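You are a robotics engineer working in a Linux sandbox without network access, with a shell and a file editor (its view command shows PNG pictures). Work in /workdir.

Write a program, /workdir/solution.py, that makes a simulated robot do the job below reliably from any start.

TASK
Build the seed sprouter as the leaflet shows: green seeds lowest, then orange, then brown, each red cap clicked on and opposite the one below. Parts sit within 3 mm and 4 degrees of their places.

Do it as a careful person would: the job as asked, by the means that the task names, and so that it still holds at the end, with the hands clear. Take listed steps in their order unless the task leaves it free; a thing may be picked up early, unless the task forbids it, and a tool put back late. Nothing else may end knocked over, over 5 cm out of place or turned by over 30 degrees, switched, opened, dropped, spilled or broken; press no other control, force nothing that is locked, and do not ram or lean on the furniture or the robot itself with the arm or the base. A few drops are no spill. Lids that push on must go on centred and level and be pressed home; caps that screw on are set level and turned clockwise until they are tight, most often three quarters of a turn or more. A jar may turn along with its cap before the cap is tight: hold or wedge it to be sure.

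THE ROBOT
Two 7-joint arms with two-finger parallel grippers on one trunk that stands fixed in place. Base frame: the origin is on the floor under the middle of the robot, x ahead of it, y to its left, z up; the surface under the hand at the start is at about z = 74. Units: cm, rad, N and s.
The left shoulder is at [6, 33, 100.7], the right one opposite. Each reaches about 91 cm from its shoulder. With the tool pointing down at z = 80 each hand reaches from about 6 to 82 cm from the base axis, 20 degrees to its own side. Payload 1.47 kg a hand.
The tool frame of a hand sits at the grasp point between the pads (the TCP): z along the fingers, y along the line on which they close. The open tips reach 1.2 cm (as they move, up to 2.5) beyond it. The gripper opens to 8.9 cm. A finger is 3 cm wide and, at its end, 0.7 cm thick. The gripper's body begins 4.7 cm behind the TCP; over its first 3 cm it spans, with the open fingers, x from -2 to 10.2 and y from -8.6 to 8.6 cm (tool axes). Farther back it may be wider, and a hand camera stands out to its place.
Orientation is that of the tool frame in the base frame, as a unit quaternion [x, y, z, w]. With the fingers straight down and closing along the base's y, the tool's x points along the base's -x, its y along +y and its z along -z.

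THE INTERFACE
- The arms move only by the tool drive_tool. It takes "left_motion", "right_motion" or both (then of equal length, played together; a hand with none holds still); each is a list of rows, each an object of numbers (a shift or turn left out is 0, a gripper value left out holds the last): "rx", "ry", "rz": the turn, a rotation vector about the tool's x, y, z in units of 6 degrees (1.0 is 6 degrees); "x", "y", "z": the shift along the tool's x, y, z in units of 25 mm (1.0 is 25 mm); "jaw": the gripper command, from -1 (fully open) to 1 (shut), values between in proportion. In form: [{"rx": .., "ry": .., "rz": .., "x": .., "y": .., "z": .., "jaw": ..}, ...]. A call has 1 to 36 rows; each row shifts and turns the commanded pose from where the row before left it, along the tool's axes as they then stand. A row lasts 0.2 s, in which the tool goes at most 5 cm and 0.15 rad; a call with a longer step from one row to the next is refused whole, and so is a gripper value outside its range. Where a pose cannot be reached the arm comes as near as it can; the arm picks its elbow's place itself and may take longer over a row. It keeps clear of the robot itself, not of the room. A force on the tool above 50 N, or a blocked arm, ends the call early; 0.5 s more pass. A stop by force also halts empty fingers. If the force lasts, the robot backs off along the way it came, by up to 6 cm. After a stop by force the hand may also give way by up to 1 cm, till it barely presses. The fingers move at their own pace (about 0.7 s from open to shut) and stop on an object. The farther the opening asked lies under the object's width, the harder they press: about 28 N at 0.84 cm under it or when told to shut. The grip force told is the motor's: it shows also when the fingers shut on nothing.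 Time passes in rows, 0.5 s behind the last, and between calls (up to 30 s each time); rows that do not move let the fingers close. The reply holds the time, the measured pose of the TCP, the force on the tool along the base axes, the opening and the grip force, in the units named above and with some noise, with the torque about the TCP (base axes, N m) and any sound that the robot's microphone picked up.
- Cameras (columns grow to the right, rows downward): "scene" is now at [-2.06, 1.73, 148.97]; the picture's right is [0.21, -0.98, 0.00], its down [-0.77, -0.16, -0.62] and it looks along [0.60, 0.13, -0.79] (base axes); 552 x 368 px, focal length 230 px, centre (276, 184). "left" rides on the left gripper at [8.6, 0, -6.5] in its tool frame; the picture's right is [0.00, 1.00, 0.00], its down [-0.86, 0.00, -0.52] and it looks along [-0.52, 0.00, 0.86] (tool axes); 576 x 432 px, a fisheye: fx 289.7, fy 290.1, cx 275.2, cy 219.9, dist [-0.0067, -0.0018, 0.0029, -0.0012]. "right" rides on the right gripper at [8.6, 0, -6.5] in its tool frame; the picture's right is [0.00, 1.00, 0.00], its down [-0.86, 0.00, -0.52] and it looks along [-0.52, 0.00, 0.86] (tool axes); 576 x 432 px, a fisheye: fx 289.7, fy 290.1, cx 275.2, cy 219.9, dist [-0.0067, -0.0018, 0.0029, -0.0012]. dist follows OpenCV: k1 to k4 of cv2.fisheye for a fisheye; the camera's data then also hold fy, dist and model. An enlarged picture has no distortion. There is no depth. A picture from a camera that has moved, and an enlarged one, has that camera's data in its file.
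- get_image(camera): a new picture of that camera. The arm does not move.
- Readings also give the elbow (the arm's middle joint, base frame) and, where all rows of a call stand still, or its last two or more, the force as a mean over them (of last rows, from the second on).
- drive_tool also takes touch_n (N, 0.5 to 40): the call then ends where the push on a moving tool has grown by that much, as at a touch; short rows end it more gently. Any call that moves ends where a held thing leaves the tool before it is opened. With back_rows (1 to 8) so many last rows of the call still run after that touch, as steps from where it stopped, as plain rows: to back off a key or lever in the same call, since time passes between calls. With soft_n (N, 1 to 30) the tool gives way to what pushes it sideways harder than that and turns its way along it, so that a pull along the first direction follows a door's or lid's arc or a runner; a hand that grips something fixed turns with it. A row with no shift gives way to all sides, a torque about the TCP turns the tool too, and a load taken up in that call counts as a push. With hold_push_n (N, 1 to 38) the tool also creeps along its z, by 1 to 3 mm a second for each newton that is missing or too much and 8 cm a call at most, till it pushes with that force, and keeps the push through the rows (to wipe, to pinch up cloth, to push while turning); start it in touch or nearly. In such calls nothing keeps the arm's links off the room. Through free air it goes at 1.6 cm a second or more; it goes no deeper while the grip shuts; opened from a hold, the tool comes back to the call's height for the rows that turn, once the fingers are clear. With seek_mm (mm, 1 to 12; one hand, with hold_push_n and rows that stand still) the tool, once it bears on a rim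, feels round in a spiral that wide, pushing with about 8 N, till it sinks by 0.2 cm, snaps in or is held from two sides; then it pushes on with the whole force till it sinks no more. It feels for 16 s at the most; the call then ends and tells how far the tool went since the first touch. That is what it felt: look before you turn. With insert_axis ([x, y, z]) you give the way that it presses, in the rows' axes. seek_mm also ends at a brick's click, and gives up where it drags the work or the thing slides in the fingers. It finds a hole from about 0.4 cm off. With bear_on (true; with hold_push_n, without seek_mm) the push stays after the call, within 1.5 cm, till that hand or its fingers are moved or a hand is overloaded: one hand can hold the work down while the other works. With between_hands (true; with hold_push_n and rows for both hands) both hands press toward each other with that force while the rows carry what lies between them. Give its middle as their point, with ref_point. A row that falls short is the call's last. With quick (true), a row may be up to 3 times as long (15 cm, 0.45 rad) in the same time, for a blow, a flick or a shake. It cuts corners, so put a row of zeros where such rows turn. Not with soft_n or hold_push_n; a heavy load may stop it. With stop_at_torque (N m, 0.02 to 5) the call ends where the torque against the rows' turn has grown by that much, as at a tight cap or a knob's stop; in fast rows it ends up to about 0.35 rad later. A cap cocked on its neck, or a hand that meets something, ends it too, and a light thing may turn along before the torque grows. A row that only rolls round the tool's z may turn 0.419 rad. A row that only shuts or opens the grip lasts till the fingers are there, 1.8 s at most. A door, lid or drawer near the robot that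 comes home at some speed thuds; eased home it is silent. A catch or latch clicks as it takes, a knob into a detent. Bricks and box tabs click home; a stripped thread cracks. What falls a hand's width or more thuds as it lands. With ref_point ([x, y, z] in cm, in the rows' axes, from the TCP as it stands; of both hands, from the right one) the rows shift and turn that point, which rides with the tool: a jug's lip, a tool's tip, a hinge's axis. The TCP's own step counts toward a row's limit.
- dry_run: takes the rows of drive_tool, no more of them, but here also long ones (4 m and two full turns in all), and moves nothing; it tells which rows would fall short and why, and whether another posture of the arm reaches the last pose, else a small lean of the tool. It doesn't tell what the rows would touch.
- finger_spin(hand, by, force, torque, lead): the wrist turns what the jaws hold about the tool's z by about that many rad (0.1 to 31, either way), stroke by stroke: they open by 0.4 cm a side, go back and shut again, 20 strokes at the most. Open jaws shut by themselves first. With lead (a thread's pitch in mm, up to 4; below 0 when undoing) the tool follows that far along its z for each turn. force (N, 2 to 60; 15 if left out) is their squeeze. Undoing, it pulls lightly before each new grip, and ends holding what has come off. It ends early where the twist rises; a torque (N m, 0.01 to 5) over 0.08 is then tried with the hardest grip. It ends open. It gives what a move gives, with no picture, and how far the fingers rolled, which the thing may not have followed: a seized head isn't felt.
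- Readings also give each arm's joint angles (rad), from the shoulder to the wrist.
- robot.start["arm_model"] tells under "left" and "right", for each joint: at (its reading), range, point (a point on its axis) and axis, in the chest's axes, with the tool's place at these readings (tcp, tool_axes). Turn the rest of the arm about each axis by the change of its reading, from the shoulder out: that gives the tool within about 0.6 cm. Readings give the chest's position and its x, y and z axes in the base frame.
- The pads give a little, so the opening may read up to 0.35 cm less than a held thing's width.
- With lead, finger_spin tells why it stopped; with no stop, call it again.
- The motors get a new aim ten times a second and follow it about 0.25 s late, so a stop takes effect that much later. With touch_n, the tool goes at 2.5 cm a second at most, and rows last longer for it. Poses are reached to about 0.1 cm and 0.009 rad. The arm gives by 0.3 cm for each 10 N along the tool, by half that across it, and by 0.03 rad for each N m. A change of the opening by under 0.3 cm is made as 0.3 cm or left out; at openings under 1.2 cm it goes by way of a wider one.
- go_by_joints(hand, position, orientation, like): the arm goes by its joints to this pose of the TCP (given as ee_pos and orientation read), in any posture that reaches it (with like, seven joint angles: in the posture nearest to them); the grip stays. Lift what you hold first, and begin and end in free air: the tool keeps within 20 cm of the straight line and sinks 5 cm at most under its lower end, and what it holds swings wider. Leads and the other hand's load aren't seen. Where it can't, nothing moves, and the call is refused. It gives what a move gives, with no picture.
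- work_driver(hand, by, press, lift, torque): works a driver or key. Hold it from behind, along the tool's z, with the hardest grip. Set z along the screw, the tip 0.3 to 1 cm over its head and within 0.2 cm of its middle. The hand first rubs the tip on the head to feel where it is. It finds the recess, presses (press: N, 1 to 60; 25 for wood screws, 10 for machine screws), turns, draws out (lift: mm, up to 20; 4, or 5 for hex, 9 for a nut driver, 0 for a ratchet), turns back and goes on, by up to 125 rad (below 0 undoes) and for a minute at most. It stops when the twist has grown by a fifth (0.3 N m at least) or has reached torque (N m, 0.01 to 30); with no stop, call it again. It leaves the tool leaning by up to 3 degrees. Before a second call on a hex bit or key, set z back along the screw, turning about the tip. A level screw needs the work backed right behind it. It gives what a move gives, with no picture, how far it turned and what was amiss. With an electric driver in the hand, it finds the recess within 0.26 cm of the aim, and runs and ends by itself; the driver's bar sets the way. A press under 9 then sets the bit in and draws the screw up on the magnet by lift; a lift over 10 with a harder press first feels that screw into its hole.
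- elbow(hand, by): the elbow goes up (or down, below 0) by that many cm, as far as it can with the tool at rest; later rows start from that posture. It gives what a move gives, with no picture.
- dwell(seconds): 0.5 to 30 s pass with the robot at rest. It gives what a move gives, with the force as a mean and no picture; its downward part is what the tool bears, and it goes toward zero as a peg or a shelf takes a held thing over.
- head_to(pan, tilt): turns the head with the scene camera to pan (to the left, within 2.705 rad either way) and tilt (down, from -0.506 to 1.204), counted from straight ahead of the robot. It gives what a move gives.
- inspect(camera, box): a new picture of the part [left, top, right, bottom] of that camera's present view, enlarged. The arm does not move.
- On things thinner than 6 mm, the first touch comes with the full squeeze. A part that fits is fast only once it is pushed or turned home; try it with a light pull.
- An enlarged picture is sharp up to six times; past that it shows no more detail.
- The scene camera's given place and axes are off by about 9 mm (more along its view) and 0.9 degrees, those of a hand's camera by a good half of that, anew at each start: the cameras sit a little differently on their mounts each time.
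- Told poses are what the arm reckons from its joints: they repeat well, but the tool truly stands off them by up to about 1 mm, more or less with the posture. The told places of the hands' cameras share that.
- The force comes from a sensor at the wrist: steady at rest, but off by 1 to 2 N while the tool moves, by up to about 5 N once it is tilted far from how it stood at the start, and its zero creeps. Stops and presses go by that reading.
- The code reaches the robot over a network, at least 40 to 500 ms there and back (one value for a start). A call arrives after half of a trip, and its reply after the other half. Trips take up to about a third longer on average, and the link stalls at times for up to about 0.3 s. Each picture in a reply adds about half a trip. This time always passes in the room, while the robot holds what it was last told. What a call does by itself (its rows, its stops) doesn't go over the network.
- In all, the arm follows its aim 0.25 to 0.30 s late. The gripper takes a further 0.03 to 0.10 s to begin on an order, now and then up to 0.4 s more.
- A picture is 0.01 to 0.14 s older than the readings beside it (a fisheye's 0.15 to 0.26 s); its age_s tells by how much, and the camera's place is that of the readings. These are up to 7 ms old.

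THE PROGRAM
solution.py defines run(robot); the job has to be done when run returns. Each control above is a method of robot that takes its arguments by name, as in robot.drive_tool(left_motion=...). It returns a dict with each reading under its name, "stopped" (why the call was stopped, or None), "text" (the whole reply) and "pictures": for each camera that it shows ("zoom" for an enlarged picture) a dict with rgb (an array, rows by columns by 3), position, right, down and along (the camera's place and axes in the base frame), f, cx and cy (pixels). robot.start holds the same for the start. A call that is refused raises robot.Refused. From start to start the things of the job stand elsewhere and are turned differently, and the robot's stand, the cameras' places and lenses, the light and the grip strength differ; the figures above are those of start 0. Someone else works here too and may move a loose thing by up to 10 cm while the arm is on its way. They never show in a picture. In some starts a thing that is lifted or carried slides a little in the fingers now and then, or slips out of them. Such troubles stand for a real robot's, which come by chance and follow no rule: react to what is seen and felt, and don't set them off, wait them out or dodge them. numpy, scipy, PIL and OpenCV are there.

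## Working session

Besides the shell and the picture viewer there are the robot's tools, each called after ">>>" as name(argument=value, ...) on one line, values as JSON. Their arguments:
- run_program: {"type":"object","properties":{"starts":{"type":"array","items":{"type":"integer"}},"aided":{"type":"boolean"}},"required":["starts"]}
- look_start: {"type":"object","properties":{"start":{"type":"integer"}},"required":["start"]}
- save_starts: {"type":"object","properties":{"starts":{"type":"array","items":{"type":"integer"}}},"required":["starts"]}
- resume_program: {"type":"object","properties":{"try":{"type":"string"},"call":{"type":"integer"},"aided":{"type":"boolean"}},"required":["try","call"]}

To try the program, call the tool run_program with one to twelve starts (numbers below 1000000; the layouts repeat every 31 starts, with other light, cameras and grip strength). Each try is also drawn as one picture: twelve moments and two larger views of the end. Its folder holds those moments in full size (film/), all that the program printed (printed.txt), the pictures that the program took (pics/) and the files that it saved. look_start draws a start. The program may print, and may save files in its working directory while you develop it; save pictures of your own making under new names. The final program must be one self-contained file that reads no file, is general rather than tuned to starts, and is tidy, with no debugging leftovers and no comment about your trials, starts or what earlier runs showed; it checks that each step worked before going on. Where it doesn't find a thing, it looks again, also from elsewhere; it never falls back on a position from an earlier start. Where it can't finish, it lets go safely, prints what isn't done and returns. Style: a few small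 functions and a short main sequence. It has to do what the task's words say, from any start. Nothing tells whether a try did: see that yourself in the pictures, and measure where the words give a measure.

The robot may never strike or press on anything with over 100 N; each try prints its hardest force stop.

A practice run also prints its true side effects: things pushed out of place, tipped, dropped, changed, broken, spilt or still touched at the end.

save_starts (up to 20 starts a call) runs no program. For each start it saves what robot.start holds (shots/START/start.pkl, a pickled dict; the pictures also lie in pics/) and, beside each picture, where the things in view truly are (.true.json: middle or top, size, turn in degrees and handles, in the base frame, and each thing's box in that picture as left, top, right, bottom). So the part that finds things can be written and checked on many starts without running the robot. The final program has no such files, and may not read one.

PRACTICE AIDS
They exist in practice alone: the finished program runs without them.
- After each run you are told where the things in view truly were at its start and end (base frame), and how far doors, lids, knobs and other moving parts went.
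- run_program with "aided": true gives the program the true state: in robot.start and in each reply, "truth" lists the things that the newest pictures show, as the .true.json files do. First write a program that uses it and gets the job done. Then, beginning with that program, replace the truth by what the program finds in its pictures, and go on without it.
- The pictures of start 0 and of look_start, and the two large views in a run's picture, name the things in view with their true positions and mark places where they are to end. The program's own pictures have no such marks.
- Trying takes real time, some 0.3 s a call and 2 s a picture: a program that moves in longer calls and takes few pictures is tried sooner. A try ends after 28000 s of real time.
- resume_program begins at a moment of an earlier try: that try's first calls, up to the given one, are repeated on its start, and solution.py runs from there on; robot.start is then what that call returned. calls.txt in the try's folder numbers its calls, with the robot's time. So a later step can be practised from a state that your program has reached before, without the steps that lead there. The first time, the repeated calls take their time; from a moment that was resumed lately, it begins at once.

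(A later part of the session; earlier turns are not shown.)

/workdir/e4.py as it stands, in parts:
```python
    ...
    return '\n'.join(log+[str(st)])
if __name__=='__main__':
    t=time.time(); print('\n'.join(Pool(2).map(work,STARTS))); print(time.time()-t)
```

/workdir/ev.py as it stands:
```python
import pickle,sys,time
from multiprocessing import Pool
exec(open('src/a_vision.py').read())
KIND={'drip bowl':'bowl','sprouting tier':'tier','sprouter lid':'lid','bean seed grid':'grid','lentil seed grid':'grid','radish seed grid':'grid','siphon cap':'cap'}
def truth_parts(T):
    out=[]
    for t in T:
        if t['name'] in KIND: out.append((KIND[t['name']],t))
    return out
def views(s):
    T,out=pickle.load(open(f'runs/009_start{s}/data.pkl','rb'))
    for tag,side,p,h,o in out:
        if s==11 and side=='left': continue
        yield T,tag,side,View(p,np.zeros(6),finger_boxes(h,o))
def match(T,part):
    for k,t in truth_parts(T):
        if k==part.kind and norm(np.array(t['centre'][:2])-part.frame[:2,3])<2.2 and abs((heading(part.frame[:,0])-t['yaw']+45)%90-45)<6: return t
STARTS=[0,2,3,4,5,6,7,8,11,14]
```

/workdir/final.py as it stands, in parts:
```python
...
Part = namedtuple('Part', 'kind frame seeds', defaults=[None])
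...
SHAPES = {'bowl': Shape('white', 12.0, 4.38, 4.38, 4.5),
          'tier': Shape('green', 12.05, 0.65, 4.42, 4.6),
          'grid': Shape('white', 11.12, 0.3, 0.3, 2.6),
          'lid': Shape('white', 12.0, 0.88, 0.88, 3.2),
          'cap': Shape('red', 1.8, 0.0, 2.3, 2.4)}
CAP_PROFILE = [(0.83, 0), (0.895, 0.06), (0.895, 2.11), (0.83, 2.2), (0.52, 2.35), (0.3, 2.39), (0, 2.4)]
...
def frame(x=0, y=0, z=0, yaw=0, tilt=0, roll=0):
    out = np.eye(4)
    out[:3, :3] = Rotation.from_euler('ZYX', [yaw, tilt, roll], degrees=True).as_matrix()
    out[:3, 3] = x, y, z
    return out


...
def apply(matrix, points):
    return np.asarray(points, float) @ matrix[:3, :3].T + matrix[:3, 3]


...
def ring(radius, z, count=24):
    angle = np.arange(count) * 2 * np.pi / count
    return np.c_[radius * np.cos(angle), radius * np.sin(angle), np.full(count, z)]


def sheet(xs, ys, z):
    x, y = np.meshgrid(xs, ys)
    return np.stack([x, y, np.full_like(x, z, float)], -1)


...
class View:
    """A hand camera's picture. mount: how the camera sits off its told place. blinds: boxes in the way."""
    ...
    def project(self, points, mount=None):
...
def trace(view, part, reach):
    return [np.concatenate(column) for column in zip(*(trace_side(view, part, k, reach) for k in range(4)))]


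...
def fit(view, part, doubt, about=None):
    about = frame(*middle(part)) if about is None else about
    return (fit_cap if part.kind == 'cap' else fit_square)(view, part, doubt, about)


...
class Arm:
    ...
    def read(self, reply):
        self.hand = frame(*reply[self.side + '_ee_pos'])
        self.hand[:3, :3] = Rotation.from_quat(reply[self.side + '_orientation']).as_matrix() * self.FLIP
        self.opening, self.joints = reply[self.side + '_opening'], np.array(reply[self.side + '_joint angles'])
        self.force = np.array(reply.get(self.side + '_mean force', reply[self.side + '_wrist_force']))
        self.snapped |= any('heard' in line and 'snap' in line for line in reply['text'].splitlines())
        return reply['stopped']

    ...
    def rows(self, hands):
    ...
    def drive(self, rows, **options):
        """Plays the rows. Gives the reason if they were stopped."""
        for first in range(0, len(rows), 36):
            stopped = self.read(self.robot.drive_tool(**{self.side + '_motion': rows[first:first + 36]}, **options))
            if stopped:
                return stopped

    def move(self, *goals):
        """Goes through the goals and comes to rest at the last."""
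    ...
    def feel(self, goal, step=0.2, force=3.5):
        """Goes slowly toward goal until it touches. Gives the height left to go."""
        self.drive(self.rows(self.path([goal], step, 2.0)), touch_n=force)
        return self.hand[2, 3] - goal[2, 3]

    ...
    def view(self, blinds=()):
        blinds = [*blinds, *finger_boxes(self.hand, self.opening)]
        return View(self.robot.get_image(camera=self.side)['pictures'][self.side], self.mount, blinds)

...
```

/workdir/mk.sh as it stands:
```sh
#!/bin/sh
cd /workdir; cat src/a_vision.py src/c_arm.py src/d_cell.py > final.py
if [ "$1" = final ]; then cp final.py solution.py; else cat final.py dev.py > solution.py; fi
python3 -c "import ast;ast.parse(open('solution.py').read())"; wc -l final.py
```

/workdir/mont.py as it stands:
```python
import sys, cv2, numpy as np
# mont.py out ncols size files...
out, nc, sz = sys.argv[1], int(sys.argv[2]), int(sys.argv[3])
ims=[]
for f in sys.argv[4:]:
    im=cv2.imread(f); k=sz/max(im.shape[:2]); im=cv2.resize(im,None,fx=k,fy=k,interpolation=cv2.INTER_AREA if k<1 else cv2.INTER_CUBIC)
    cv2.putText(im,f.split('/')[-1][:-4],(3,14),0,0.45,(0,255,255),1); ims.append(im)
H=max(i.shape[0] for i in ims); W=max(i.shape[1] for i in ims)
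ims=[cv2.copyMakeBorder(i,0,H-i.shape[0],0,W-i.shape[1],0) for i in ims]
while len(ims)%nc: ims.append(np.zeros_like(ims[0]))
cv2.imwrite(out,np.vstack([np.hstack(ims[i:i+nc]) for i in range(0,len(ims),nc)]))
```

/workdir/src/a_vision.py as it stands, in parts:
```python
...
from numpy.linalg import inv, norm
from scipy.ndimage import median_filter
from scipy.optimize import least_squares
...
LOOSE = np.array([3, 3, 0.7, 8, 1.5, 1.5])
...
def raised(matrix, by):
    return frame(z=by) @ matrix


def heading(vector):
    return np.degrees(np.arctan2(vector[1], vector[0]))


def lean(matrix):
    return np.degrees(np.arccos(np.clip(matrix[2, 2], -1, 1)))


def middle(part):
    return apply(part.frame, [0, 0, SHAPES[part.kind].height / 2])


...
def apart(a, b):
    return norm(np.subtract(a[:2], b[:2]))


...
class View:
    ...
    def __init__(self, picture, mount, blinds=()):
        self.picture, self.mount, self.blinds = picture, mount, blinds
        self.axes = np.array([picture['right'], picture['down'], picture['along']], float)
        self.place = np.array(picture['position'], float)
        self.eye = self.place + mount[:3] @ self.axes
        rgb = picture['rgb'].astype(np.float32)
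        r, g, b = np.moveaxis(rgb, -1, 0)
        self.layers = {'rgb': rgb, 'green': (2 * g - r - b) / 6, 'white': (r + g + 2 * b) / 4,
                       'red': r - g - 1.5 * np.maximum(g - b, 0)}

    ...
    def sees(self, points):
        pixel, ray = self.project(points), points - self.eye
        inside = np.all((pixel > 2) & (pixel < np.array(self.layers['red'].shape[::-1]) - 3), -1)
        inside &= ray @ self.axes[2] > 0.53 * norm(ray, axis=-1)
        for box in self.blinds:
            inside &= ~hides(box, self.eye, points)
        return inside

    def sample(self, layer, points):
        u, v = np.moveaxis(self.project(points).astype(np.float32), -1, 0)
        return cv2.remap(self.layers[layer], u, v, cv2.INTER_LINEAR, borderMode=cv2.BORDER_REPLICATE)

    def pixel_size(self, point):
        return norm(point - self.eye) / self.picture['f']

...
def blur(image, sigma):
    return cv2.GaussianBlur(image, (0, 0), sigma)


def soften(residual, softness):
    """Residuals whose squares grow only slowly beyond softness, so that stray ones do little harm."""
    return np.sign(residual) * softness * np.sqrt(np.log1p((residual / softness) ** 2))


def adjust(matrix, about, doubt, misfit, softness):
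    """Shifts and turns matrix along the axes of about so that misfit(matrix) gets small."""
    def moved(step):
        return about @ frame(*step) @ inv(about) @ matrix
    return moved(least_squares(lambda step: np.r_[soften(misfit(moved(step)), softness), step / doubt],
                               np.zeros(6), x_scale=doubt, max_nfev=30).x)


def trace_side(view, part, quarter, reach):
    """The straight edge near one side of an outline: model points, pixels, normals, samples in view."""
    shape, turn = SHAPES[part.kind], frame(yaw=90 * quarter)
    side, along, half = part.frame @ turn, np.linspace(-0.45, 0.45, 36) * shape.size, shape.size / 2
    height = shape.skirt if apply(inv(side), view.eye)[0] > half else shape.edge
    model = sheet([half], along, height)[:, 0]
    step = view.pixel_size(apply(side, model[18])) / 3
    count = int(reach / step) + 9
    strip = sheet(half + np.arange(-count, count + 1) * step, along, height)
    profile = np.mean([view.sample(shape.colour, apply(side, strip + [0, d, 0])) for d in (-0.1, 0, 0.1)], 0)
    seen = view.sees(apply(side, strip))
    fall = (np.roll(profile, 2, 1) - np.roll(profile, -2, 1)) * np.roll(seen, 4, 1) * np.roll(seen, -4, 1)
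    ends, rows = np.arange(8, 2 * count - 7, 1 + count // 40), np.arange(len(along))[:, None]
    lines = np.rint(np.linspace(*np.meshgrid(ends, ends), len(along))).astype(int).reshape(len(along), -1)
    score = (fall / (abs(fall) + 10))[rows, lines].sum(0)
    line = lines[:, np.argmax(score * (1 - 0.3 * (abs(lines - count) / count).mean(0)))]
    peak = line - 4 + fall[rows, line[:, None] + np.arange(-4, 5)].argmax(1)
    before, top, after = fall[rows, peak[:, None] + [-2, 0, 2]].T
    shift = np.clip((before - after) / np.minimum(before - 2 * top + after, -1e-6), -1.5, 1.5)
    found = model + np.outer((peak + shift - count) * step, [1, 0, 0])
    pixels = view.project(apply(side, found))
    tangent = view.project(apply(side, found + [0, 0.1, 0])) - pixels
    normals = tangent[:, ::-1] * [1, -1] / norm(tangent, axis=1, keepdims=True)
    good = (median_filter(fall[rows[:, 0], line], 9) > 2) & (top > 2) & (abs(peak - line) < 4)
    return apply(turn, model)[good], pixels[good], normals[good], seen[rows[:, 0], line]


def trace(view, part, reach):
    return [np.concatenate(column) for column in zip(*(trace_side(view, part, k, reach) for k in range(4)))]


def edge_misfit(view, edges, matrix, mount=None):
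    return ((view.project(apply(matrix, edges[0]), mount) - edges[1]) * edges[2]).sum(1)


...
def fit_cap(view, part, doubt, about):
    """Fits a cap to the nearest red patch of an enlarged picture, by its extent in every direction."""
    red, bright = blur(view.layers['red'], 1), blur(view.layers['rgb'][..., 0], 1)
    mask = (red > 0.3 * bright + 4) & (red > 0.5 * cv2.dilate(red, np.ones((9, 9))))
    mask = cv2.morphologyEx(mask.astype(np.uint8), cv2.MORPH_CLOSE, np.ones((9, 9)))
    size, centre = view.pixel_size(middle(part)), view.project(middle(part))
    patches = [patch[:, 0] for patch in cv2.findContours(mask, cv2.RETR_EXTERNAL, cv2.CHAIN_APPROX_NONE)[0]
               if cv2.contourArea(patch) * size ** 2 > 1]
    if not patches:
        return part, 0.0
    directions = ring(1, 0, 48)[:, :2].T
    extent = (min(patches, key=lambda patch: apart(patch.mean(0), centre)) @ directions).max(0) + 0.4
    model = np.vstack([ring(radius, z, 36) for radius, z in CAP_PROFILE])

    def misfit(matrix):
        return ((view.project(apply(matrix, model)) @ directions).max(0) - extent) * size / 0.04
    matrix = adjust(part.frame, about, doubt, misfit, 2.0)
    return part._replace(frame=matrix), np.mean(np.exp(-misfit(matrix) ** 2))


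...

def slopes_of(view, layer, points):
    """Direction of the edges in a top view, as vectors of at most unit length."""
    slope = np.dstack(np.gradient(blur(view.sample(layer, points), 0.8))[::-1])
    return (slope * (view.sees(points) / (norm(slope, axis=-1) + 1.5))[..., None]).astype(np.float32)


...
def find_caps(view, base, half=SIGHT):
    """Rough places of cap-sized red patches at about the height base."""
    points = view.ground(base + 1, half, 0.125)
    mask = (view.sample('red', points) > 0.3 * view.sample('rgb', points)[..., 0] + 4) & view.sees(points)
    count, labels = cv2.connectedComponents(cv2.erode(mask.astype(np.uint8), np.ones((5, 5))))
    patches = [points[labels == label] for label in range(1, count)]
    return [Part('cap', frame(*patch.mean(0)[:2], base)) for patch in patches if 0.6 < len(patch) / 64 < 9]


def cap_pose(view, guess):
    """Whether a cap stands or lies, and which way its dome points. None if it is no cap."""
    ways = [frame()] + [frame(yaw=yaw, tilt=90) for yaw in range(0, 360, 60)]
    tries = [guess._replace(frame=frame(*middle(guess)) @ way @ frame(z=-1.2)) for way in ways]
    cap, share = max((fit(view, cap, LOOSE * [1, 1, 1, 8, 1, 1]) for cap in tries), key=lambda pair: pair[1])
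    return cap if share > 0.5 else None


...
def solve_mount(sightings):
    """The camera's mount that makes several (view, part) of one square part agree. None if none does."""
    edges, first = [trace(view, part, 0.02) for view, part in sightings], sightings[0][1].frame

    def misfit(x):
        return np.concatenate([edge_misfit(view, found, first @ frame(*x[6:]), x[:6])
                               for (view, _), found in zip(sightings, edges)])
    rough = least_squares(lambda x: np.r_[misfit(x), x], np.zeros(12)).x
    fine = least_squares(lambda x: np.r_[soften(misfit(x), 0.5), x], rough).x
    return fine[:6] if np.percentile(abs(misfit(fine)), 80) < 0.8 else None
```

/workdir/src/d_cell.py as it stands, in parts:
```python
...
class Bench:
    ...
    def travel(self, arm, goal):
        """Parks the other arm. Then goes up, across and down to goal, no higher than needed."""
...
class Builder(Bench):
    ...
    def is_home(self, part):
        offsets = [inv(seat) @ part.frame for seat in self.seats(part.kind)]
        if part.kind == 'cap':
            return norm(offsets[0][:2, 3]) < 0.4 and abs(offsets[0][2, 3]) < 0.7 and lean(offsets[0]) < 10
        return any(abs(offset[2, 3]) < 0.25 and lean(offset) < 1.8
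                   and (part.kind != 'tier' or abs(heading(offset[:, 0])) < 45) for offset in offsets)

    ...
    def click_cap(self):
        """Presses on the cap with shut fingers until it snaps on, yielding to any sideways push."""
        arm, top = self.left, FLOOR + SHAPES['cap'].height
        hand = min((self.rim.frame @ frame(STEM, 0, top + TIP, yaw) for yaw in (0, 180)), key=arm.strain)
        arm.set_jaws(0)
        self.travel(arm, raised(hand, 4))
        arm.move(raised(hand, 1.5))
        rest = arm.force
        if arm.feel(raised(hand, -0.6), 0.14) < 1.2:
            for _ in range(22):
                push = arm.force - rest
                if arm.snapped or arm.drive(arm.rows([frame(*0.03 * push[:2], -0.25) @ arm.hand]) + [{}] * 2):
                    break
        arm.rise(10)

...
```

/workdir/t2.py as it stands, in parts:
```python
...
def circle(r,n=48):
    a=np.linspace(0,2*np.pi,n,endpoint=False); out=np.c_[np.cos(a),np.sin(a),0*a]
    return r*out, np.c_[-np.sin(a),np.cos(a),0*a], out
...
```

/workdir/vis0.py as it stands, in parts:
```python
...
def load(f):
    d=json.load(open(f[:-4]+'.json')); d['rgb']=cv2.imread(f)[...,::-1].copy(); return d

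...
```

```bash
cd /workdir && wc -l final.py src/*; cut -c1-230 runs/010_start0/log.txt | head -90
```

```text
  924 final.py
  398 src/a_vision.py
  132 src/c_arm.py
  394 src/d_cell.py
 1848 total
   7  < scan (57, -12) right = (right, view) c48,-10 c61,-10 gb75,-14 gg47,2 go66,0
  25 < calibrate right [6] = None [ 0.17  0.35 -0.38  0.03  0.18  0.44]
  28   ~ joints [0.187, -0.717, -0.435, 2.381, -0.286, 1.436, -1.161]
  30  < scan (56, 46) left = (left, view) t51,52 t49,35 t65,52 l68,39 c48,-10 c61,-10 gb75,-14 gg47,2 go66,0
  48 < calibrate left [6] = None [ 0.24 -0.06  0.58 -0.28  0.15  0.23]
  51 < scan (56, 46) = (left, view) t50,52 t65,52 t49,35 l68,38 c48,-10 c61,-10 gb75,-14 gg47,2 go66,0
  54 < scan (56, 16) = (left, view) gg47,2 b64,19 t50,52 t65,52 t49,35 l68,38 c48,-10 c61,-10 gb75,-14 go66,0
  57  < scan [64.19 18.59 76.3 ] = (left, view) t49,35 go66,-0 b64,19 gg47,2 t50,52 t65,52 l68,38 c48,-10 c61,-10 gb75,-14
  57 < study bowl(64.19 18.59 76.30 | 87.8 -0.1 0.1) err[-0.01  0.09  0.1 ] -0.2 tt0 = bowl(64.16 18.60 76.23 | 87.8 -0.2 -0.1) err[-0.04  0.1   0.03] -0.2 tt0
  57 > install tier None
  60   < scan [48.96 35.28 77.12] = (left, view) t49,35 l68,39 go66,-0 gg47,2 t50,52 t65,52 c48,-10 c61,-10 gb75,-14
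  60  < study tier(48.96 35.28 77.12 | 33.5 -0.3 -0.1) err[-0.04  0.18  0.02] -0.5 tt0 = tier(49.01 35.21 77.08 | 123.5 -0.2 -0.5) err[ 0.01  0.11 -0.02] -0.5 tt0
  61  < plan left tier(49.01 35.21 77.08 | 123.5 -0.2 -0.5) err[ 0.01  0.11 -0.02] -0.5 tt0 [24] [4] [0] = left grip[-5.9  0.   5.  90.   0.   0. ] goal[64.2 18.6 77.9 87.8  0.   0. ]
  61  > take left grip[-5.9  0.   5.  90.   0.   0. ] goal[64.2 18.6 77.9 87.8  0.   0. ] tier(49.01 35.21 77.08 | 123.5 -0.2 -0.5) err[ 0.01  0.11 -0.02] -0.5 tt0
  64   fit KNOWN tier(48.92 35.19 77.13 | 123.3 -0.3 -0.4) err[-0.08  0.09  0.03] -0.7 tt0 share 0.83 step [-0.08 -0.02  0.06 -0.26  0.13 -0.  ]
  66   < feel [  52.1   30.3   79.8 -146.8    0.4   -0.3] = 0.04 off [-0.03  0.05] F [0.2 0.3 0.1]
  69  < take = [  52.1   30.3   79.8 -146.8    0.5   -0.1]
  69  > fit_in left grip[-5.9  0.   5.  90.   0.   0. ] goal[64.2 18.6 77.9 87.8  0.   0. ]
  71   fit HELD tier(52.78 24.89 89.00 | 87.9 -0.6 0.4) err[-0.02  0.09  0.1 ] -0.1 tt0 share 0.78 step [ 0.03 -0.04  0.05 -0.04 -0.35 -0.07]
  71   fit KNOWN bowl(64.16 18.57 76.26 | 87.8 -0.0 -0.0) err[-0.04  0.07  0.06] -0.2 tt0 share 1.00 step [ 0.   -0.04  0.03  0.03 -0.    0.01]
  74    ~ drive_tool stopped in row 17 (left hand): the force on the tool changed by as much as was asked; the commanded pose now lies on the row's line, as far along as the tool got
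  74   < feel [ 64.   12.7  82.5 177.8   0.4   0.3] 0.14 = 0.44 off [-0.01 -0.02] F [-0.2 -0.2  0.7]
  79  < inspect tier = tier(64.17 18.57 80.19 | 87.9 -0.0 -0.1) err[-0.03  0.07 -0.01] -0.1 tt0
  79  < is_home tier(64.17 18.57 80.19 | 87.9 -0.0 -0.1) err[-0.03  0.07 -0.01] -0.1 tt0 = True
  79 > install cap None
  83   < scan [ 48.38 -10.46  75.6 ] = (right, view) c41,-16 c48,-11 c61,-10 gg47,2 go66,-0 l68,39 t50,52 t65,52 gb75,-14
  84  < study cap(48.38 -10.46 75.60 | 0.0 0.0 0.0) err[ 0.18  0.34 -0.1 ] 24.0 tt90 = cap(48.40 -10.75 75.91 | 66.6 89.8 0.0) err[0.2  0.05 0.21] 0.6 tt90
  84  < plan left cap(48.40 -10.75 75.91 | 66.6 89.8 0.0) err[0.2  0.05 0.21] 0.6 tt90 [0] [12] [0] = None
  84  > restage cap(48.40 -10.75 75.91 | 66.6 89.8 0.0) err[0.2  0.05 0.21] 0.6 tt90
  87   < scan (44, 4) = (right, view) c41,-16 c61,-10 go66,-0 gg47,2 c48,-11 l68,39 t50,52 t65,52 gb75,-14
  88   < plan right cap(48.40 -10.75 75.91 | 66.6 89.8 0.0) err[0.2  0.05 0.21] 0.6 tt90 [1] [132] = right grip[  -1.9   -0.     2.2 -180.    77.8   -0. ] goal[ 33.9   5.6  74.6 105.    9.8  -0. ]
  88   > take right grip[  -1.9   -0.     2.2 -180.    77.8   -0. ] goal[ 33.9   5.6  74.6 105.    9.8  -0. ] cap(48.40 -10.75 75.91 | 66.6 89.8 0.0) err[0.2  0.05 0.21] 0.6 tt90
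  91    fit KNOWN cap(48.44 -10.63 75.82 | 66.8 89.8 0.0) err[0.24 0.17 0.12] 0.8 tt90 share 0.98 step [ 0.04  0.12 -0.09  0.26 -0.01  0.02]
  93    < feel [  48.8   -9.7   77.8 -113.2  -12.     0. ] = -0.14 off [ 0.04 -0.02] F [0.1 0.1 0.1]
  96   < take = [  48.8   -9.8   77.8 -113.3  -12.     0.1]
  96   > set_down right grip[  -1.9   -0.     2.2 -180.    77.8   -0. ] goal[ 33.9   5.6  74.6 105.    9.8  -0. ] [ 34.3   4.1  77.  -75.   68.    0. ]
  99     ~ drive_tool stopped in row 25 (right hand): the force on the tool changed by as much as was asked; the commanded pose now lies on the row's line, as far along as the tool got
  99    < feel [ 34.3   4.1  75.5 -75.   68.    0. ] 0.12 2.50 = 1.31 off [-0.04  0.09] F [-0.1 -0.2  0.4]
 101  < restage = True
 105  < inspect cap = None
 108   < scan [33.81  5.99 75.59] = (left, view) c34,6 gg47,2 c41,-16 c61,-10 go66,-0 l68,39 t50,52 t65,52 gb75,-14
 109  < study cap(33.81 5.99 75.59 | 105.9 9.6 0.0) err[0.01 0.19 0.39] 8.9 tt0 = cap(33.74 5.90 75.18 | 35.8 0.0 0.0) err[-0.06  0.1  -0.02] 28.8 tt0
 110  < plan left cap(33.74 5.90 75.18 | 35.8 0.0 0.0) err[-0.06  0.1  -0.02] 28.8 tt0 [36] [12] [0] = left grip[ 0.   0.   3.2 90.   0.   0. ] goal[64.3 22.  78.7 -2.1  0.   0. ]
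 110  > take left grip[ 0.   0.   3.2 90.   0.   0. ] goal[64.3 22.  78.7 -2.1  0.   0. ] cap(33.74 5.90 75.18 | 35.8 0.0 0.0) err[-0.06  0.1  -0.02] 28.8 tt0
 113   fit KNOWN cap(33.70 5.82 75.23 | 131.8 0.1 0.0) err[-0.1   0.02  0.03] 34.8 tt0 share 0.91 step [-0.05 -0.08  0.04 -0.14 -0.06 -0.06]
 115   < feel [33.7  5.8 77.2 89.8  0.1 -0.1] = 0.02 off [0.03 0.04] F [ 0.  -0.1  0.4]
 118  < take = [33.7  5.8 77.3 90.   0.  -0.3]
 118  > fit_in left grip[ 0.   0.   3.2 90.   0.   0. ] goal[64.3 22.  78.7 -2.1  0.   0. ]
 121   fit HELD cap(64.67 30.24 93.32 | 78.5 1.3 0.0) err[-0.03  0.24 -0.08] -17.5 tt0 share 0.75 step [ 0.13  0.1  -0.14 -0.29  1.03 -0.06]
 121   fit KNOWN tier(64.14 18.58 80.18 | 87.9 -0.0 -0.0) err[-0.06  0.08 -0.02] -0.1 tt0 share 1.00 step [-0.09 -0.03 -0.01 -0.03 -0.    0.01]
 124    ~ drive_tool stopped in row 16 (left hand): the force on the tool changed by as much as was asked; the commanded pose now lies on the row's line, as far along as the tool got
 124   < feel [64.4 21.8 81.7 88.4 -1.1 -0.2] 0.14 = 0.36 off [0.01 0.02] F [0.  0.1 0.7]
 130  < inspect cap = cap(64.31 22.06 79.11 | -95.0 4.9 0.0) err[-0.09  0.26 -0.89] -11.0 tt0
 130  < is_home cap(64.31 22.06 79.11 | -95.0 4.9 0.0) err[-0.09  0.26 -0.89] -11.0 tt0 = False
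 130  < is_home cap(64.31 22.06 79.11 | -95.0 4.9 0.0) err[-0.09  0.26 -0.89] -11.0 tt0 = False
 131  < plan left cap(64.31 22.06 79.11 | -95.0 4.9 0.0) err[-0.09  0.26 -0.89] -11.0 tt0 [36] [12] [0] = left grip[ 0.   0.   3.2 90.   0.   0. ] goal[64.3 21.9 78.7 -2.   0.   0. ]
 131  > take left grip[ 0.   0.   3.2 90.   0.   0. ] goal[64.3 21.9 78.7 -2.   0.   0. ] cap(64.31 22.06 79.11 | -95.0 4.9 0.0) err[-0.09  0.26 -0.89] -11.0 tt0
 134   fit KNOWN cap(64.34 23.03 78.76 | -95.5 5.3 0.0) err[-0.06  1.23 -1.24] -11.5 tt0 share 0.30 step [ 0.02  0.97 -0.35 -0.26 -0.05  0.35]
 134   !! MISHAP take the cap is no longer where it was seen
 140  < inspect cap = cap(64.28 22.07 79.13 | -92.3 5.2 0.0) err[-0.12  0.27 -0.87] -8.3 tt0
 140  < is_home cap(64.28 22.07 79.13 | -92.3 5.2 0.0) err[-0.12  0.27 -0.87] -8.3 tt0 = False
 140  < is_home cap(64.28 22.07 79.13 | -92.3 5.2 0.0) err[-0.12  0.27 -0.87] -8.3 tt0 = False
 141  < plan left cap(64.28 22.07 79.13 | -92.3 5.2 0.0) err[-0.12  0.27 -0.87] -8.3 tt0 [36] [12] [0] = left grip[ 0.   0.   3.2 90.   0.   0. ] goal[64.3 21.9 78.7 -2.1  0.   0. ]
 141  > take left grip[ 0.   0.   3.2 90.   0.   0. ] goal[64.3 21.9 78.7 -2.1  0.   0. ] cap(64.28 22.07 79.13 | -92.3 5.2 0.0) err[-0.12  0.27 -0.87] -8.3 tt0
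 144   fit KNOWN cap(64.35 23.04 78.77 | -93.1 5.5 0.0) err[-0.05  1.24 -1.23] -9.1 tt0 share 0.29 step [ 0.07  0.98 -0.36 -0.48 -0.04  0.36]
 144   !! MISHAP take the cap is no longer where it was seen
 150  < inspect cap = cap(64.30 22.05 79.16 | -93.2 4.9 0.0) err[-0.1   0.25 -0.84] -9.2 tt0
 150  < is_home cap(64.30 22.05 79.16 | -93.2 4.9 0.0) err[-0.1   0.25 -0.84] -9.2 tt0 = False
 150  < is_home cap(64.30 22.05 79.16 | -93.2 4.9 0.0) err[-0.1   0.25 -0.84] -9.2 tt0 = False
 151  < plan left cap(64.30 22.05 79.16 | -93.2 4.9 0.0) err[-0.1   0.25 -0.84] -9.2 tt0 [36] [12] [0] = left grip[ 0.   0.   3.2 90.   0.   0. ] goal[64.3 21.9 78.7 -2.1  0.   0. ]
 151  > take left grip[ 0.   0.   3.2 90.   0.   0. ] goal[64.3 21.9 78.7 -2.1  0.   0. ] cap(64.30 22.05 79.16 | -93.2 4.9 0.0) err[-0.1   0.25 -0.84] -9.2 tt0
 154   fit KNOWN cap(64.31 22.99 78.81 | -93.5 5.2 0.0) err[-0.09  1.19 -1.19] -9.5 tt0 share 0.33 step [ 0.02  0.93 -0.35 -0.08 -0.04  0.34]
 154   !! MISHAP take the cap is no longer where it was seen
 160  < inspect cap = cap(64.29 22.07 79.11 | -91.7 4.9 0.0) err[-0.11  0.27 -0.89] -7.7 tt0
 160  < is_home cap(64.29 22.07 79.11 | -91.7 4.9 0.0) err[-0.11  0.27 -0.89] -7.7 tt0 = False
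 160  < is_home cap(64.29 22.07 79.11 | -91.7 4.9 0.0) err[-0.11  0.27 -0.89] -7.7 tt0 = False
 161  < plan left cap(64.29 22.07 79.11 | -91.7 4.9 0.0) err[-0.11  0.27 -0.89] -7.7 tt0 [36] [12] [0] = left grip[ 0.   0.   3.2 90.   0.   0. ] goal[64.3 21.9 78.7 -2.   0.   0. ]
 161  > take left grip[ 0.   0.   3.2 90.   0.   0. ] goal[64.3 21.9 78.7 -2.   0.   0. ] cap(64.29 22.07 79.11 | -91.7 4.9 0.0) err[-0.11  0.27 -0.89] -7.7 tt0
 164   fit KNOWN cap(64.34 23.10 78.73 | -92.4 5.3 0.0) err[-0.06  1.3  -1.27] -8.4 tt0 share 0.29 step [ 0.05  1.02 -0.37 -0.23 -0.06  0.37]
 164   !! MISHAP take the cap is no longer where it was seen
 170  < inspect cap = cap(64.30 22.08 79.16 | -92.5 5.1 0.0) err[-0.1   0.28 -0.84] -8.5 tt0
 170  < is_home cap(64.30 22.08 79.16 | -92.5 5.1 0.0) err[-0.1   0.28 -0.84] -8.5 tt0 = False
 170  < is_home cap(64.30 22.08 79.16 | -92.5 5.1 0.0) err[-0.1   0.28 -0.84] -8.5 tt0 = False
 171  < plan left cap(64.30 22.08 79.16 | -92.5 5.1 0.0) err[-0.1   0.28 -0.84] -8.5 tt0 [36] [12] [0] = left grip[ 0.   0.   3.2 90.   0.   0. ] goal[64.3 21.9 78.7 -2.1  0.   0. ]
 171  > take left grip[ 0.   0.   3.2 90.   0.   0. ] goal[64.3 21.9 78.7 -2.1  0.   0. ] cap(64.30 22.08 79.16 | -92.5 5.1 0.0) err[-0.1   0.28 -0.84] -8.5 tt0
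 174   fit KNOWN cap(64.40 23.02 78.79 | -93.7 5.5 0.0) err[ 0.    1.22 -1.21] -9.7 tt0 share 0.31 step [ 0.1   0.94 -0.37 -0.56 -0.08  0.36]
 174   !! MISHAP take the cap is no longer where it was seen
 180  < inspect cap = cap(64.29 22.06 79.11 | -90.3 4.8 0.0) err[-0.11  0.26 -0.89] -6.3 tt0
 180  < is_home cap(64.29 22.06 79.11 | -90.3 4.8 0.0) err[-0.11  0.26 -0.89] -6.3 tt0 = False
 180  < is_home cap(64.29 22.06 79.11 | -90.3 4.8 0.0) err[-0.11  0.26 -0.89] -6.3 tt0 = False
```

```bash
cd /workdir && ls runs/010_start0/pics | grep -i zoom | grep png | head -14 | tr '\n' ' '; cat > vz.py <<'E'
import sys,pickle
exec(open('final.py').read())
def show(f,size=480):
    pic,mount,blinds,part,doubt,about=pickle.load(open(f,'rb')); v=View(pic,mount,blinds); part=Part(*part)
    p,share=fit(v,part,doubt,about); im=cv2.cvtColor(pic['rgb'],cv2.COLOR_RGB2BGR); k=size/im.shape[1]; im=cv2.resize(im,None,fx=k,fy=k,interpolation=cv2.INTER_CUBIC)
    if part.kind=='cap':
        model=np.vstack([ring(r,z,36) for r,z in CAP_PROFILE])
        for q,c in((part,(255,128,0)),(p,(0,255,255))):
            cv2.polylines(im,[cv2.convexHull(((v.project(apply(q.frame,model))+.5)*k).astype(np.int32))],1,c,1)
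    else:
        e=trace(v,p,0.02)
        for u in e[1]: cv2.circle(im,tuple(((u+.5)*k).astype(int)),1,(0,0,255),-1)
        for q,c in((part,(255,128,0)),(p,(0,255,255))):
            for j in range(4):
                sh=SHAPES[p.kind]; side=q.frame@frame(yaw=90*j); h=sh.skirt if apply(inv(side),v.eye)[0]>sh.size/2 else sh.edge
                for u in v.project(apply(side,sheet([sh.size/2],np.linspace(-.5,.5,7)*sh.size,h)[:,0])): cv2.circle(im,tuple(((u+.5)*k).astype(int)),2,c,1)
    cv2.putText(im,f.split('/')[-2][-7:]+f.split('/')[-1][3:-4]+f' {share:.2f}',(3,14),0,0.5,(0,255,255),1)
    return cv2.copyMakeBorder(im,0,size-im.shape[0],0,0,0)
if __name__=='__main__':
    n,size=int(sys.argv[1]),int(sys.argv[2]); ims=[show(f,size) for f in sys.argv[3:]]
    while len(ims)%n: ims.append(ims[0]*0)
    cv2.imwrite('a.png',np.vstack([np.hstack(ims[i:i+n]) for i in range(0,len(ims),n)]))
E
R=runs/010_start0; python3 vz.py 3 480 $R/fit0091* $R/fit0113* $R/fit0121_cap* $R/fit0134* $R/fit0071_tier* $R/fit0121_tier*; python3 mont.py b.png 1 480 $R/pics/130*zoom*.png; python3 -c "
import cv2,numpy as np
a=cv2.imread('/workdir/a.png');b=cv2.imread('/workdir/b.png');cv2.imwrite('/workdir/a.png',np.hstack([a,np.vstack([b,b*0])]))"
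```

```text
106_zoom.png 114_zoom.png 136_zoom.png 141_zoom.png 150_zoom.png 160_zoom.png 164_zoom.png 171_zoom.png 175_zoom.png 181_zoom.png 186_zoom.png 192_zoom.png 197_zoom.png 203_zoom.png [ WARN:0@0.011] global loadsave.cpp:275 findDecoder imread_('runs/010_start0/pics/130*zoom*.png'): can't open/read file: check file path/integrity
Traceback (most recent call last):
  File "/workdir/mont.py", line 6, in <module>
    im=cv2.imread(f); k=sz/max(im.shape[:2]); im=cv2.resize(im,None,fx=k,fy=k,interpolation=cv2.INTER_AREA if k<1 else cv2.INTER_CUBIC)
                               ^^^^^^^^
AttributeError: 'NoneType' object has no attribute 'shape'
Traceback (most recent call last):
  File "<string>", line 3, in <module>
    a=cv2.imread('/workdir/a.png');b=cv2.imread('/workdir/b.png');cv2.imwrite('/workdir/a.png',np.hstack([a,np.vstack([b,b*0])]))
                                                                                               ~~~~~~~~~^^^^^^^^^^^^^^^^^^^^^^^^
ValueError: all the input array dimensions except for the concatenation axis must match exactly, but along dimension 0, the array at index 0 has size 960 and the array at index 1 has size 2880
```

View /workdir/a.png

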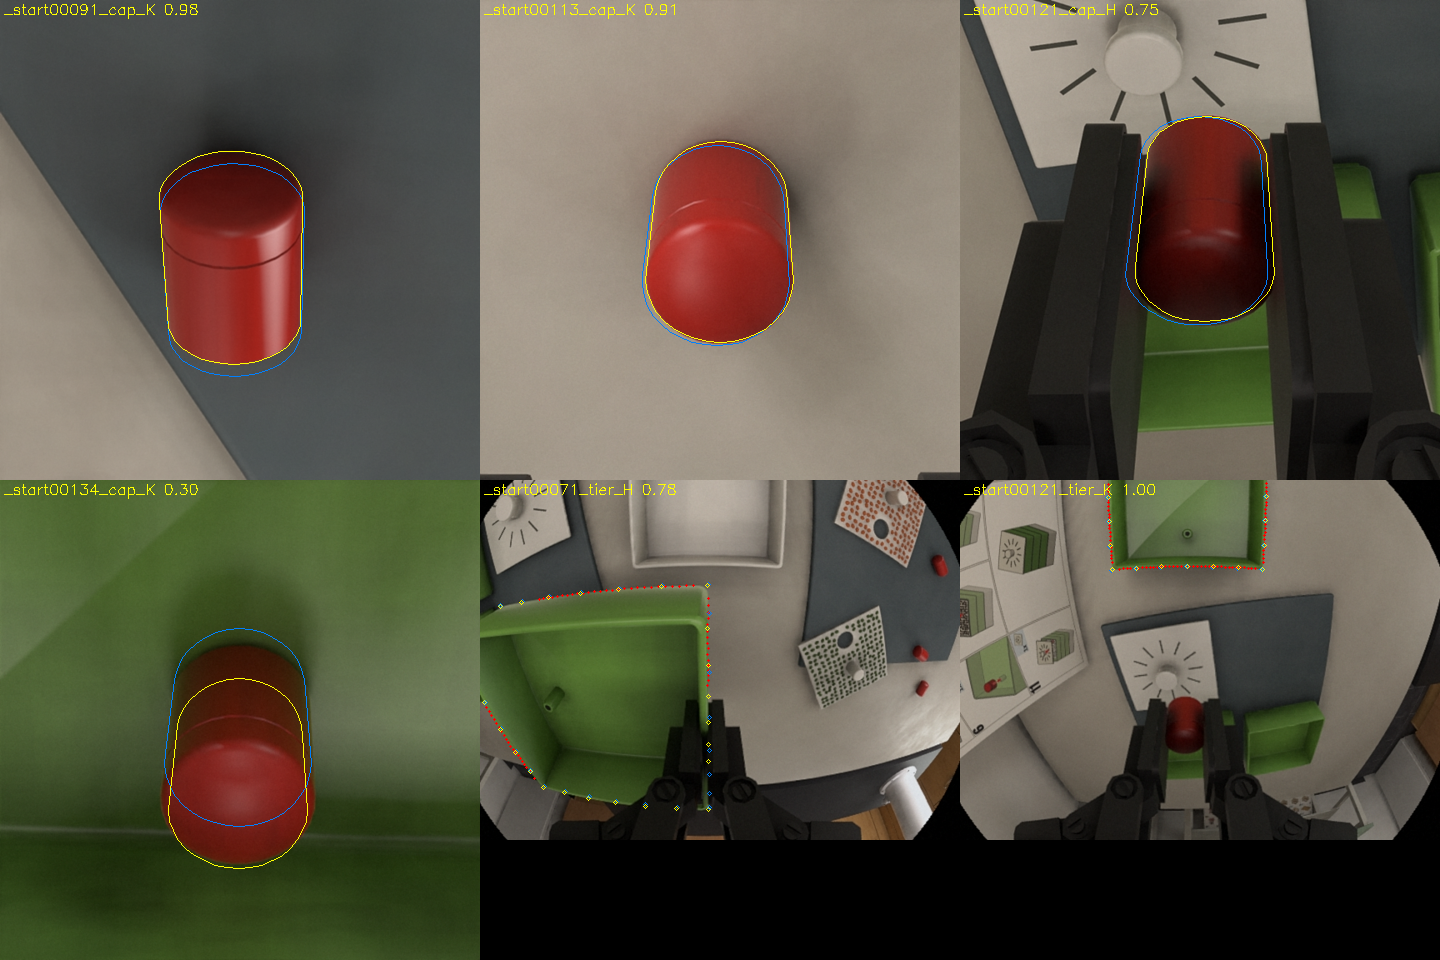

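```bash
cd /workdir && python3 - <<'E'
s=open('src/a_vision.py').read()
s=s.replace("""    red, bright = blur(view.layers['red'], 1), blur(view.layers['rgb'][..., 0], 1)
    mask = (red > 0.3 * bright + 4) & (red > 0.5 * cv2.dilate(red, np.ones((9, 9))))
""","""    r, g, b = cv2.split(blur(view.layers['rgb'], 1.2))
    mask = (r - g > 0.25 * r + 2) & (r - g > 0.5 * cv2.dilate(r - g, np.ones((7, 7)))) & (g - b < 0.15 * r + 10)
""")
open('src/a_vision.py','w').write(s)
s=open('src/d_cell.py').read()
s=s.replace("return norm(offsets[0][:2, 3]) < 0.4 and abs(offsets[0][2, 3]) < 0.7 and lean(offsets[0]) < 10","return norm(offsets[0][:2, 3]) < 0.7 and lean(offsets[0]) < 15")
s=s.replace("""        self.travel(arm, raised(hand, 4))
        arm.move(raised(hand, 1.5))
        rest = arm.force
        if arm.feel(raised(hand, -0.6), 0.14) < 1.2:
            for _ in range(22):
                push = arm.force - rest
                if arm.snapped or arm.drive(arm.rows([frame(*0.03 * push[:2], -0.25) @ arm.hand]) + [{}] * 2):
                    break
""","""        self.travel(arm, raised(hand, 4))
        arm.move(raised(hand, 2.2))
        rest = arm.force
        arm.feel(raised(hand, -0.3), 0.14)
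        while not arm.snapped and arm.hand[2, 3] > hand[2, 3] - 1.6:
            push = arm.force - rest
            if arm.drive(arm.rows([frame(*0.03 * push[:2], -0.25) @ arm.hand]) + [{}] * 2):
                break
""")
open('src/d_cell.py','w').write(s)
E
./mk.sh; cat > e7.py <<'E'
exec(open('vz.py').read().split("if __name__")[0])
import glob,json
R='runs/010_start0/'
ims=[]
for f in ['fit0091_cap_K','fit0113_cap_K','fit0121_cap_H','fit0134_cap_K']:
    pic,mount,blinds,part,doubt,about=pickle.load(open(R+f+'.pkl','rb')); v=View(pic,mount,blinds); part=Part(*part)
    p,sh=fit(v,part,LOOSE if '134' in f else doubt,about); print(f,np.round(middle(p),2),round(lean(p.frame),1),round(sh,2))
    r, g, b = cv2.split(blur(v.layers['rgb'], 1.2))
    mask = (r - g > 0.25 * r + 2) & (r - g > 0.5 * cv2.dilate(r - g, np.ones((7, 7)))) & (g - b < 0.15 * r + 10)
    im=(255*(pic['rgb'][...,::-1]/255)**.5).astype(np.uint8).copy(); cv2.drawContours(im,cv2.findContours(mask.astype(np.uint8),0,1)[0],-1,(0,255,255),1); ims.append(im[60:-60,130:-130])
cv2.imwrite('a.png',np.hstack(ims))
E
python3 e7.py
```

```text
924 final.py
fit0091_cap_K [ 48.45 -10.62  75.84] 89.8 0.99
fit0113_cap_K [33.69  5.76 75.32] 0.1 0.96
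fit0121_cap_H [64.65 29.98 93.61] 6.9 0.32
fit0134_cap_K [64.29 21.84 80.07] 3.4 0.66
```

View /workdir/a.png

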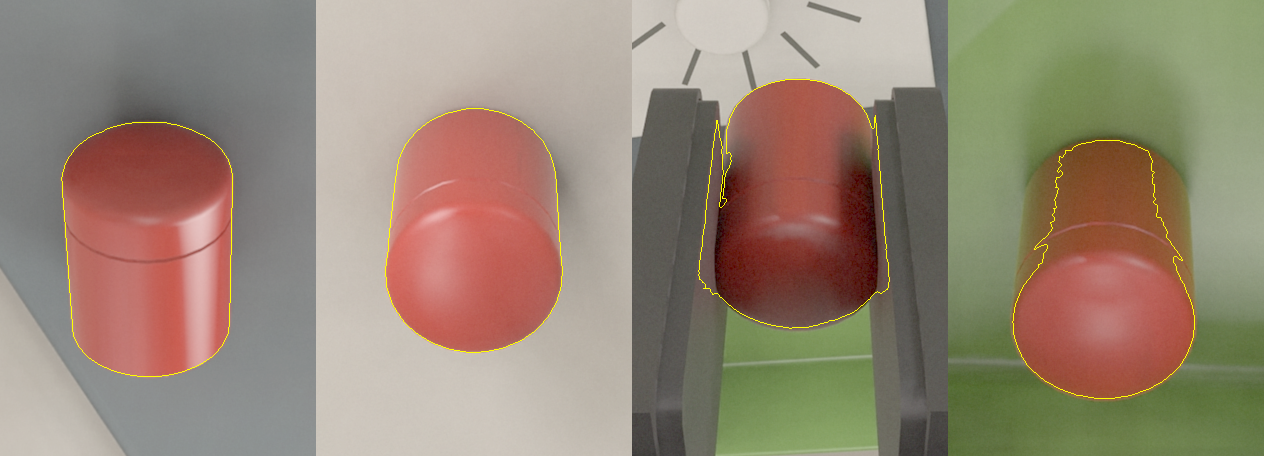

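```bash
cd /workdir && python3 - <<'E'
s=open('src/a_vision.py').read()
a=s.index('def trace(view'); b=s.index('def slopes_of')
s=s[:a]+'''def trace_cap(view, cap, reach):
    """As trace_side, for the whole outline of a cap in an enlarged picture."""
    model = np.vstack([ring(radius, z, 48) for radius, z in CAP_PROFILE])
    pixels = view.project(apply(cap.frame, model))
    hull = cv2.convexHull(pixels.astype(np.float32), returnPoints=False)[:, 0]
    hull = np.append(hull, hull[0])
    run = np.append(0, np.cumsum(norm(np.diff(pixels[hull], axis=0), axis=1)))
    model = np.transpose([np.interp(np.arange(72) * run[-1] / 72, run, axis) for axis in model[hull].T])
    pixels = view.project(apply(cap.frame, model))
    tangent = np.roll(pixels, -1, 0) - np.roll(pixels, 1, 0)
    normals = tangent[:, ::-1] * [1, -1] / norm(tangent, axis=1, keepdims=True)
    span = reach / view.pixel_size(middle(cap)) + 7
    probes = pixels[:, None] + np.arange(-span, span, 0.5)[:, None] * normals[:, None]
    fall = -gaussian_filter1d(view.read('red', probes), 3, order=1)
    good = fall.max(1) > 0.8
    return model[good], probes[np.arange(72), fall.argmax(1)][good], normals[good] / 3, np.ones(72)


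def trace(view, part, reach):
    if part.kind == 'cap':
        return trace_cap(view, part, reach)
    return [np.concatenate(column) for column in zip(*(trace_side(view, part, k, reach) for k in range(4)))]


def misfit(view, edges, matrix, mount=None):
    return ((view.project(apply(matrix, edges[0]), mount) - edges[1]) * edges[2]).sum(1)


def fit(view, part, doubt, about=None):
    """Fits a part's outline by shifts and turns along the axes of about. Gives it and the share of outline found."""
    about, step, fitted = frame(*middle(part)) if about is None else about, np.zeros(6), part

    def moved(step):
        return about @ frame(*step) @ inv(about) @ part.frame
    for reach, softness in ((0.8, 3.0), (0.4, 2.0), (0.15, 1.0), (0.02, 0.5)):
        edges = trace(view, fitted, reach)
        if len(edges[0]) < 25:
            return part, 0.0
        step = least_squares(lambda s: np.r_[soften(misfit(view, edges, moved(s)), softness), s / doubt],
                             step, x_scale=doubt, max_nfev=15).x
        fitted = part._replace(frame=moved(step))
    return fitted, (abs(misfit(view, edges, fitted.frame)) < 0.8).sum() / max(edges[3].sum(), 45)


'''+s[b:]
a=s.index('def adjust'); b=s.index('def trace_side'); s=s[:a]+s[b:]
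s=s.replace("import median_filter","import gaussian_filter1d, median_filter")
s=s.replace("'red': r - g - 1.5 * np.maximum(g - b, 0)}","'red': 100 * blur((r - g) / (r + g + 16), 1)}")
s=s.replace('''    def sample(self, layer, points):
        u, v = np.moveaxis(self.project(points).astype(np.float32), -1, 0)
        return cv2.remap(self.layers[layer], u, v, cv2.INTER_LINEAR, borderMode=cv2.BORDER_REPLICATE)
''','''    def read(self, layer, pixels):
        return cv2.remap(self.layers[layer], pixels.astype(np.float32), None, cv2.INTER_LINEAR)

    def sample(self, layer, points):
        return self.read(layer, self.project(points))
''')
s=s.replace("""    mask = (view.sample('red', points) > 0.3 * view.sample('rgb', points)[..., 0] + 4) & view.sees(points)
""","""    r, g, b = cv2.split(view.sample('rgb', points))
    mask = (r - g - 1.5 * np.maximum(g - b, 0) > 0.3 * r + 4) & view.sees(points)
""")
s=s.replace("""    def misfit(x):
        return np.concatenate([edge_misfit(""","""    def errors(x):
        return np.concatenate([misfit(""").replace("np.r_[misfit(x), x]","np.r_[errors(x), x]").replace("soften(misfit(x), 0.5)","soften(errors(x), 0.5)").replace("abs(misfit(fine))","abs(errors(fine))")
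s=s.replace("for yaw in range(0, 360, 60)]","for yaw in range(0, 360, 45)]")
open('src/a_vision.py','w').write(s)
E
./mk.sh; cat > e8.py <<'E'
exec(open('ev.py').read())
for s in STARTS:
    for T,tag,side,v in views(s):
        if tag=='cap':
            ts=[t for k,t in truth_parts(T) if k=='cap']; t=min(ts,key=lambda t:apart(t['centre'],v.eye))
            g=find_caps(v,74.4,4); g=min(g,key=lambda g:apart(middle(g),t['centre'])); g=g._replace(frame=frame(.3,-.3)@g.frame)
            ways = [frame()] + [frame(yaw=yaw, tilt=90) for yaw in range(0, 360, 45)]
            t0=time.time(); r=[fit(v,g._replace(frame=frame(*middle(g)) @ way @ frame(z=-1.2)),LOOSE*[1,1,1,8,1,1]) for way in ways]
            r.sort(key=lambda x:-x[1]); c=r[0][0]
            oth=max(x[1] for x in r if x[0].frame[:3,2]@c.frame[:3,2]<0.8)
            print(f"{s} d={np.round(middle(c)-t['centre'],2)} lean {lean(c.frame):.0f}/{t['tilt']} yaw {(heading(c.frame[:,2])-t['yaw']+180)%360-180:.0f} share {r[0][1]:.2f} n {sum(x[1]>.85 for x in r)} other {oth:.2f} {time.time()-t0:.1f}s")
E
python3 e8.py;R=runs/010_start0; python3 vz.py 4 480 $R/fit0091* $R/fit0113* $R/fit0121_cap* $R/fit0134* 
```

```text
918 final.py
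0 d=[-0.06  0.3  -0.24] lean 89/90 yaw 1 share 1.00 n 2 other 0.79 0.3s
0 d=[-0.13  0.2  -0.48] lean 89/89 yaw 92 share 1.00 n 2 other 0.76 0.3s
0 d=[-0.02  0.36 -0.28] lean 89/90 yaw 0 share 1.00 n 3 other 0.79 0.3s
2 d=[0.23 0.   0.64] lean 89/90 yaw -1 share 1.00 n 2 other 0.69 0.5s
2 d=[0.15 0.09 0.44] lean 89/89 yaw -93 share 1.00 n 2 other 0.69 0.4s
2 d=[0.2  0.12 0.69] lean 89/90 yaw -1 share 1.00 n 2 other 0.78 0.3s
3 d=[-0.17 -0.5  -1.15] lean 90/90 yaw 0 share 1.00 n 2 other 0.78 0.4s
3 d=[-0.22 -0.51 -1.08] lean 90/90 yaw 1 share 1.00 n 2 other 0.76 0.6s
3 d=[-0.17 -0.46 -0.46] lean 0/0 yaw -137 share 1.00 n 1 other 0.28 0.4s
4 d=[-0.43 -0.38 -0.33] lean 89/90 yaw -0 share 1.00 n 2 other 0.78 0.6s
4 d=[-0.4  -0.3  -0.48] lean 89/89 yaw 92 share 1.00 n 3 other 0.68 0.6s
4 d=[-0.46 -0.19 -0.39] lean 0/0 yaw -96 share 1.00 n 1 other 0.25 0.7s
5 d=[-0.27  0.09  0.07] lean 89/90 yaw 0 share 1.00 n 2 other 0.75 0.4s
5 d=[-0.05  0.21 -0.06] lean 88/88 yaw -95 share 1.00 n 3 other 0.79 0.3s
5 d=[-0.07  0.15  0.04] lean 89/90 yaw -1 share 1.00 n 2 other 0.81 0.3s
6 d=[ 0.38  0.18 -0.12] lean 89/89 yaw -90 share 0.97 n 2 other 0.81 0.5s
6 d=[0.29 0.12 0.05] lean 89/90 yaw 1 share 1.00 n 2 other 0.67 0.5s
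6 d=[ 0.32  0.07 -0.07] lean 0/0 yaw -10 share 1.00 n 1 other 0.19 0.6s
7 d=[ 0.63 -0.03 -0.17] lean 89/90 yaw -1 share 1.00 n 2 other 0.78 0.5s
7 d=[ 0.3   0.49 -0.25] lean 88/88 yaw 94 share 1.00 n 2 other 0.68 0.6s
7 d=[ 0.53  0.34 -0.14] lean 1/0 yaw 119 share 1.00 n 1 other 0.18 0.5s
8 d=[-0.15  0.47  0.26] lean 89/90 yaw 0 share 1.00 n 3 other 0.78 0.4s
8 d=[-0.22  0.36  0.15] lean 89/90 yaw -0 share 1.00 n 2 other 0.78 0.4s
8 d=[-0.12  0.53  0.2 ] lean 89/90 yaw 0 share 1.00 n 2 other 0.79 0.4s
11 d=[-0.03 -0.25  0.53] lean 88/89 yaw -88 share 0.99 n 2 other 0.69 0.4s
11 d=[ 0.12 -0.25  0.57] lean 89/89 yaw -92 share 1.00 n 2 other 0.64 0.4s
11 d=[ 0.08 -0.23  0.57] lean 0/0 yaw 141 share 1.00 n 1 other 0.15 0.5s
14 d=[-0.33 -0.05 -0.45] lean 89/90 yaw -0 share 1.00 n 2 other 0.78 0.3s
14 d=[-0.33 -0.23 -0.54] lean 89/88 yaw 94 share 1.00 n 2 other 0.71 0.4s
14 d=[-0.4  -0.19 -0.44] lean 0/0 yaw -135 share 1.00 n 1 other 0.24 0.4s
```

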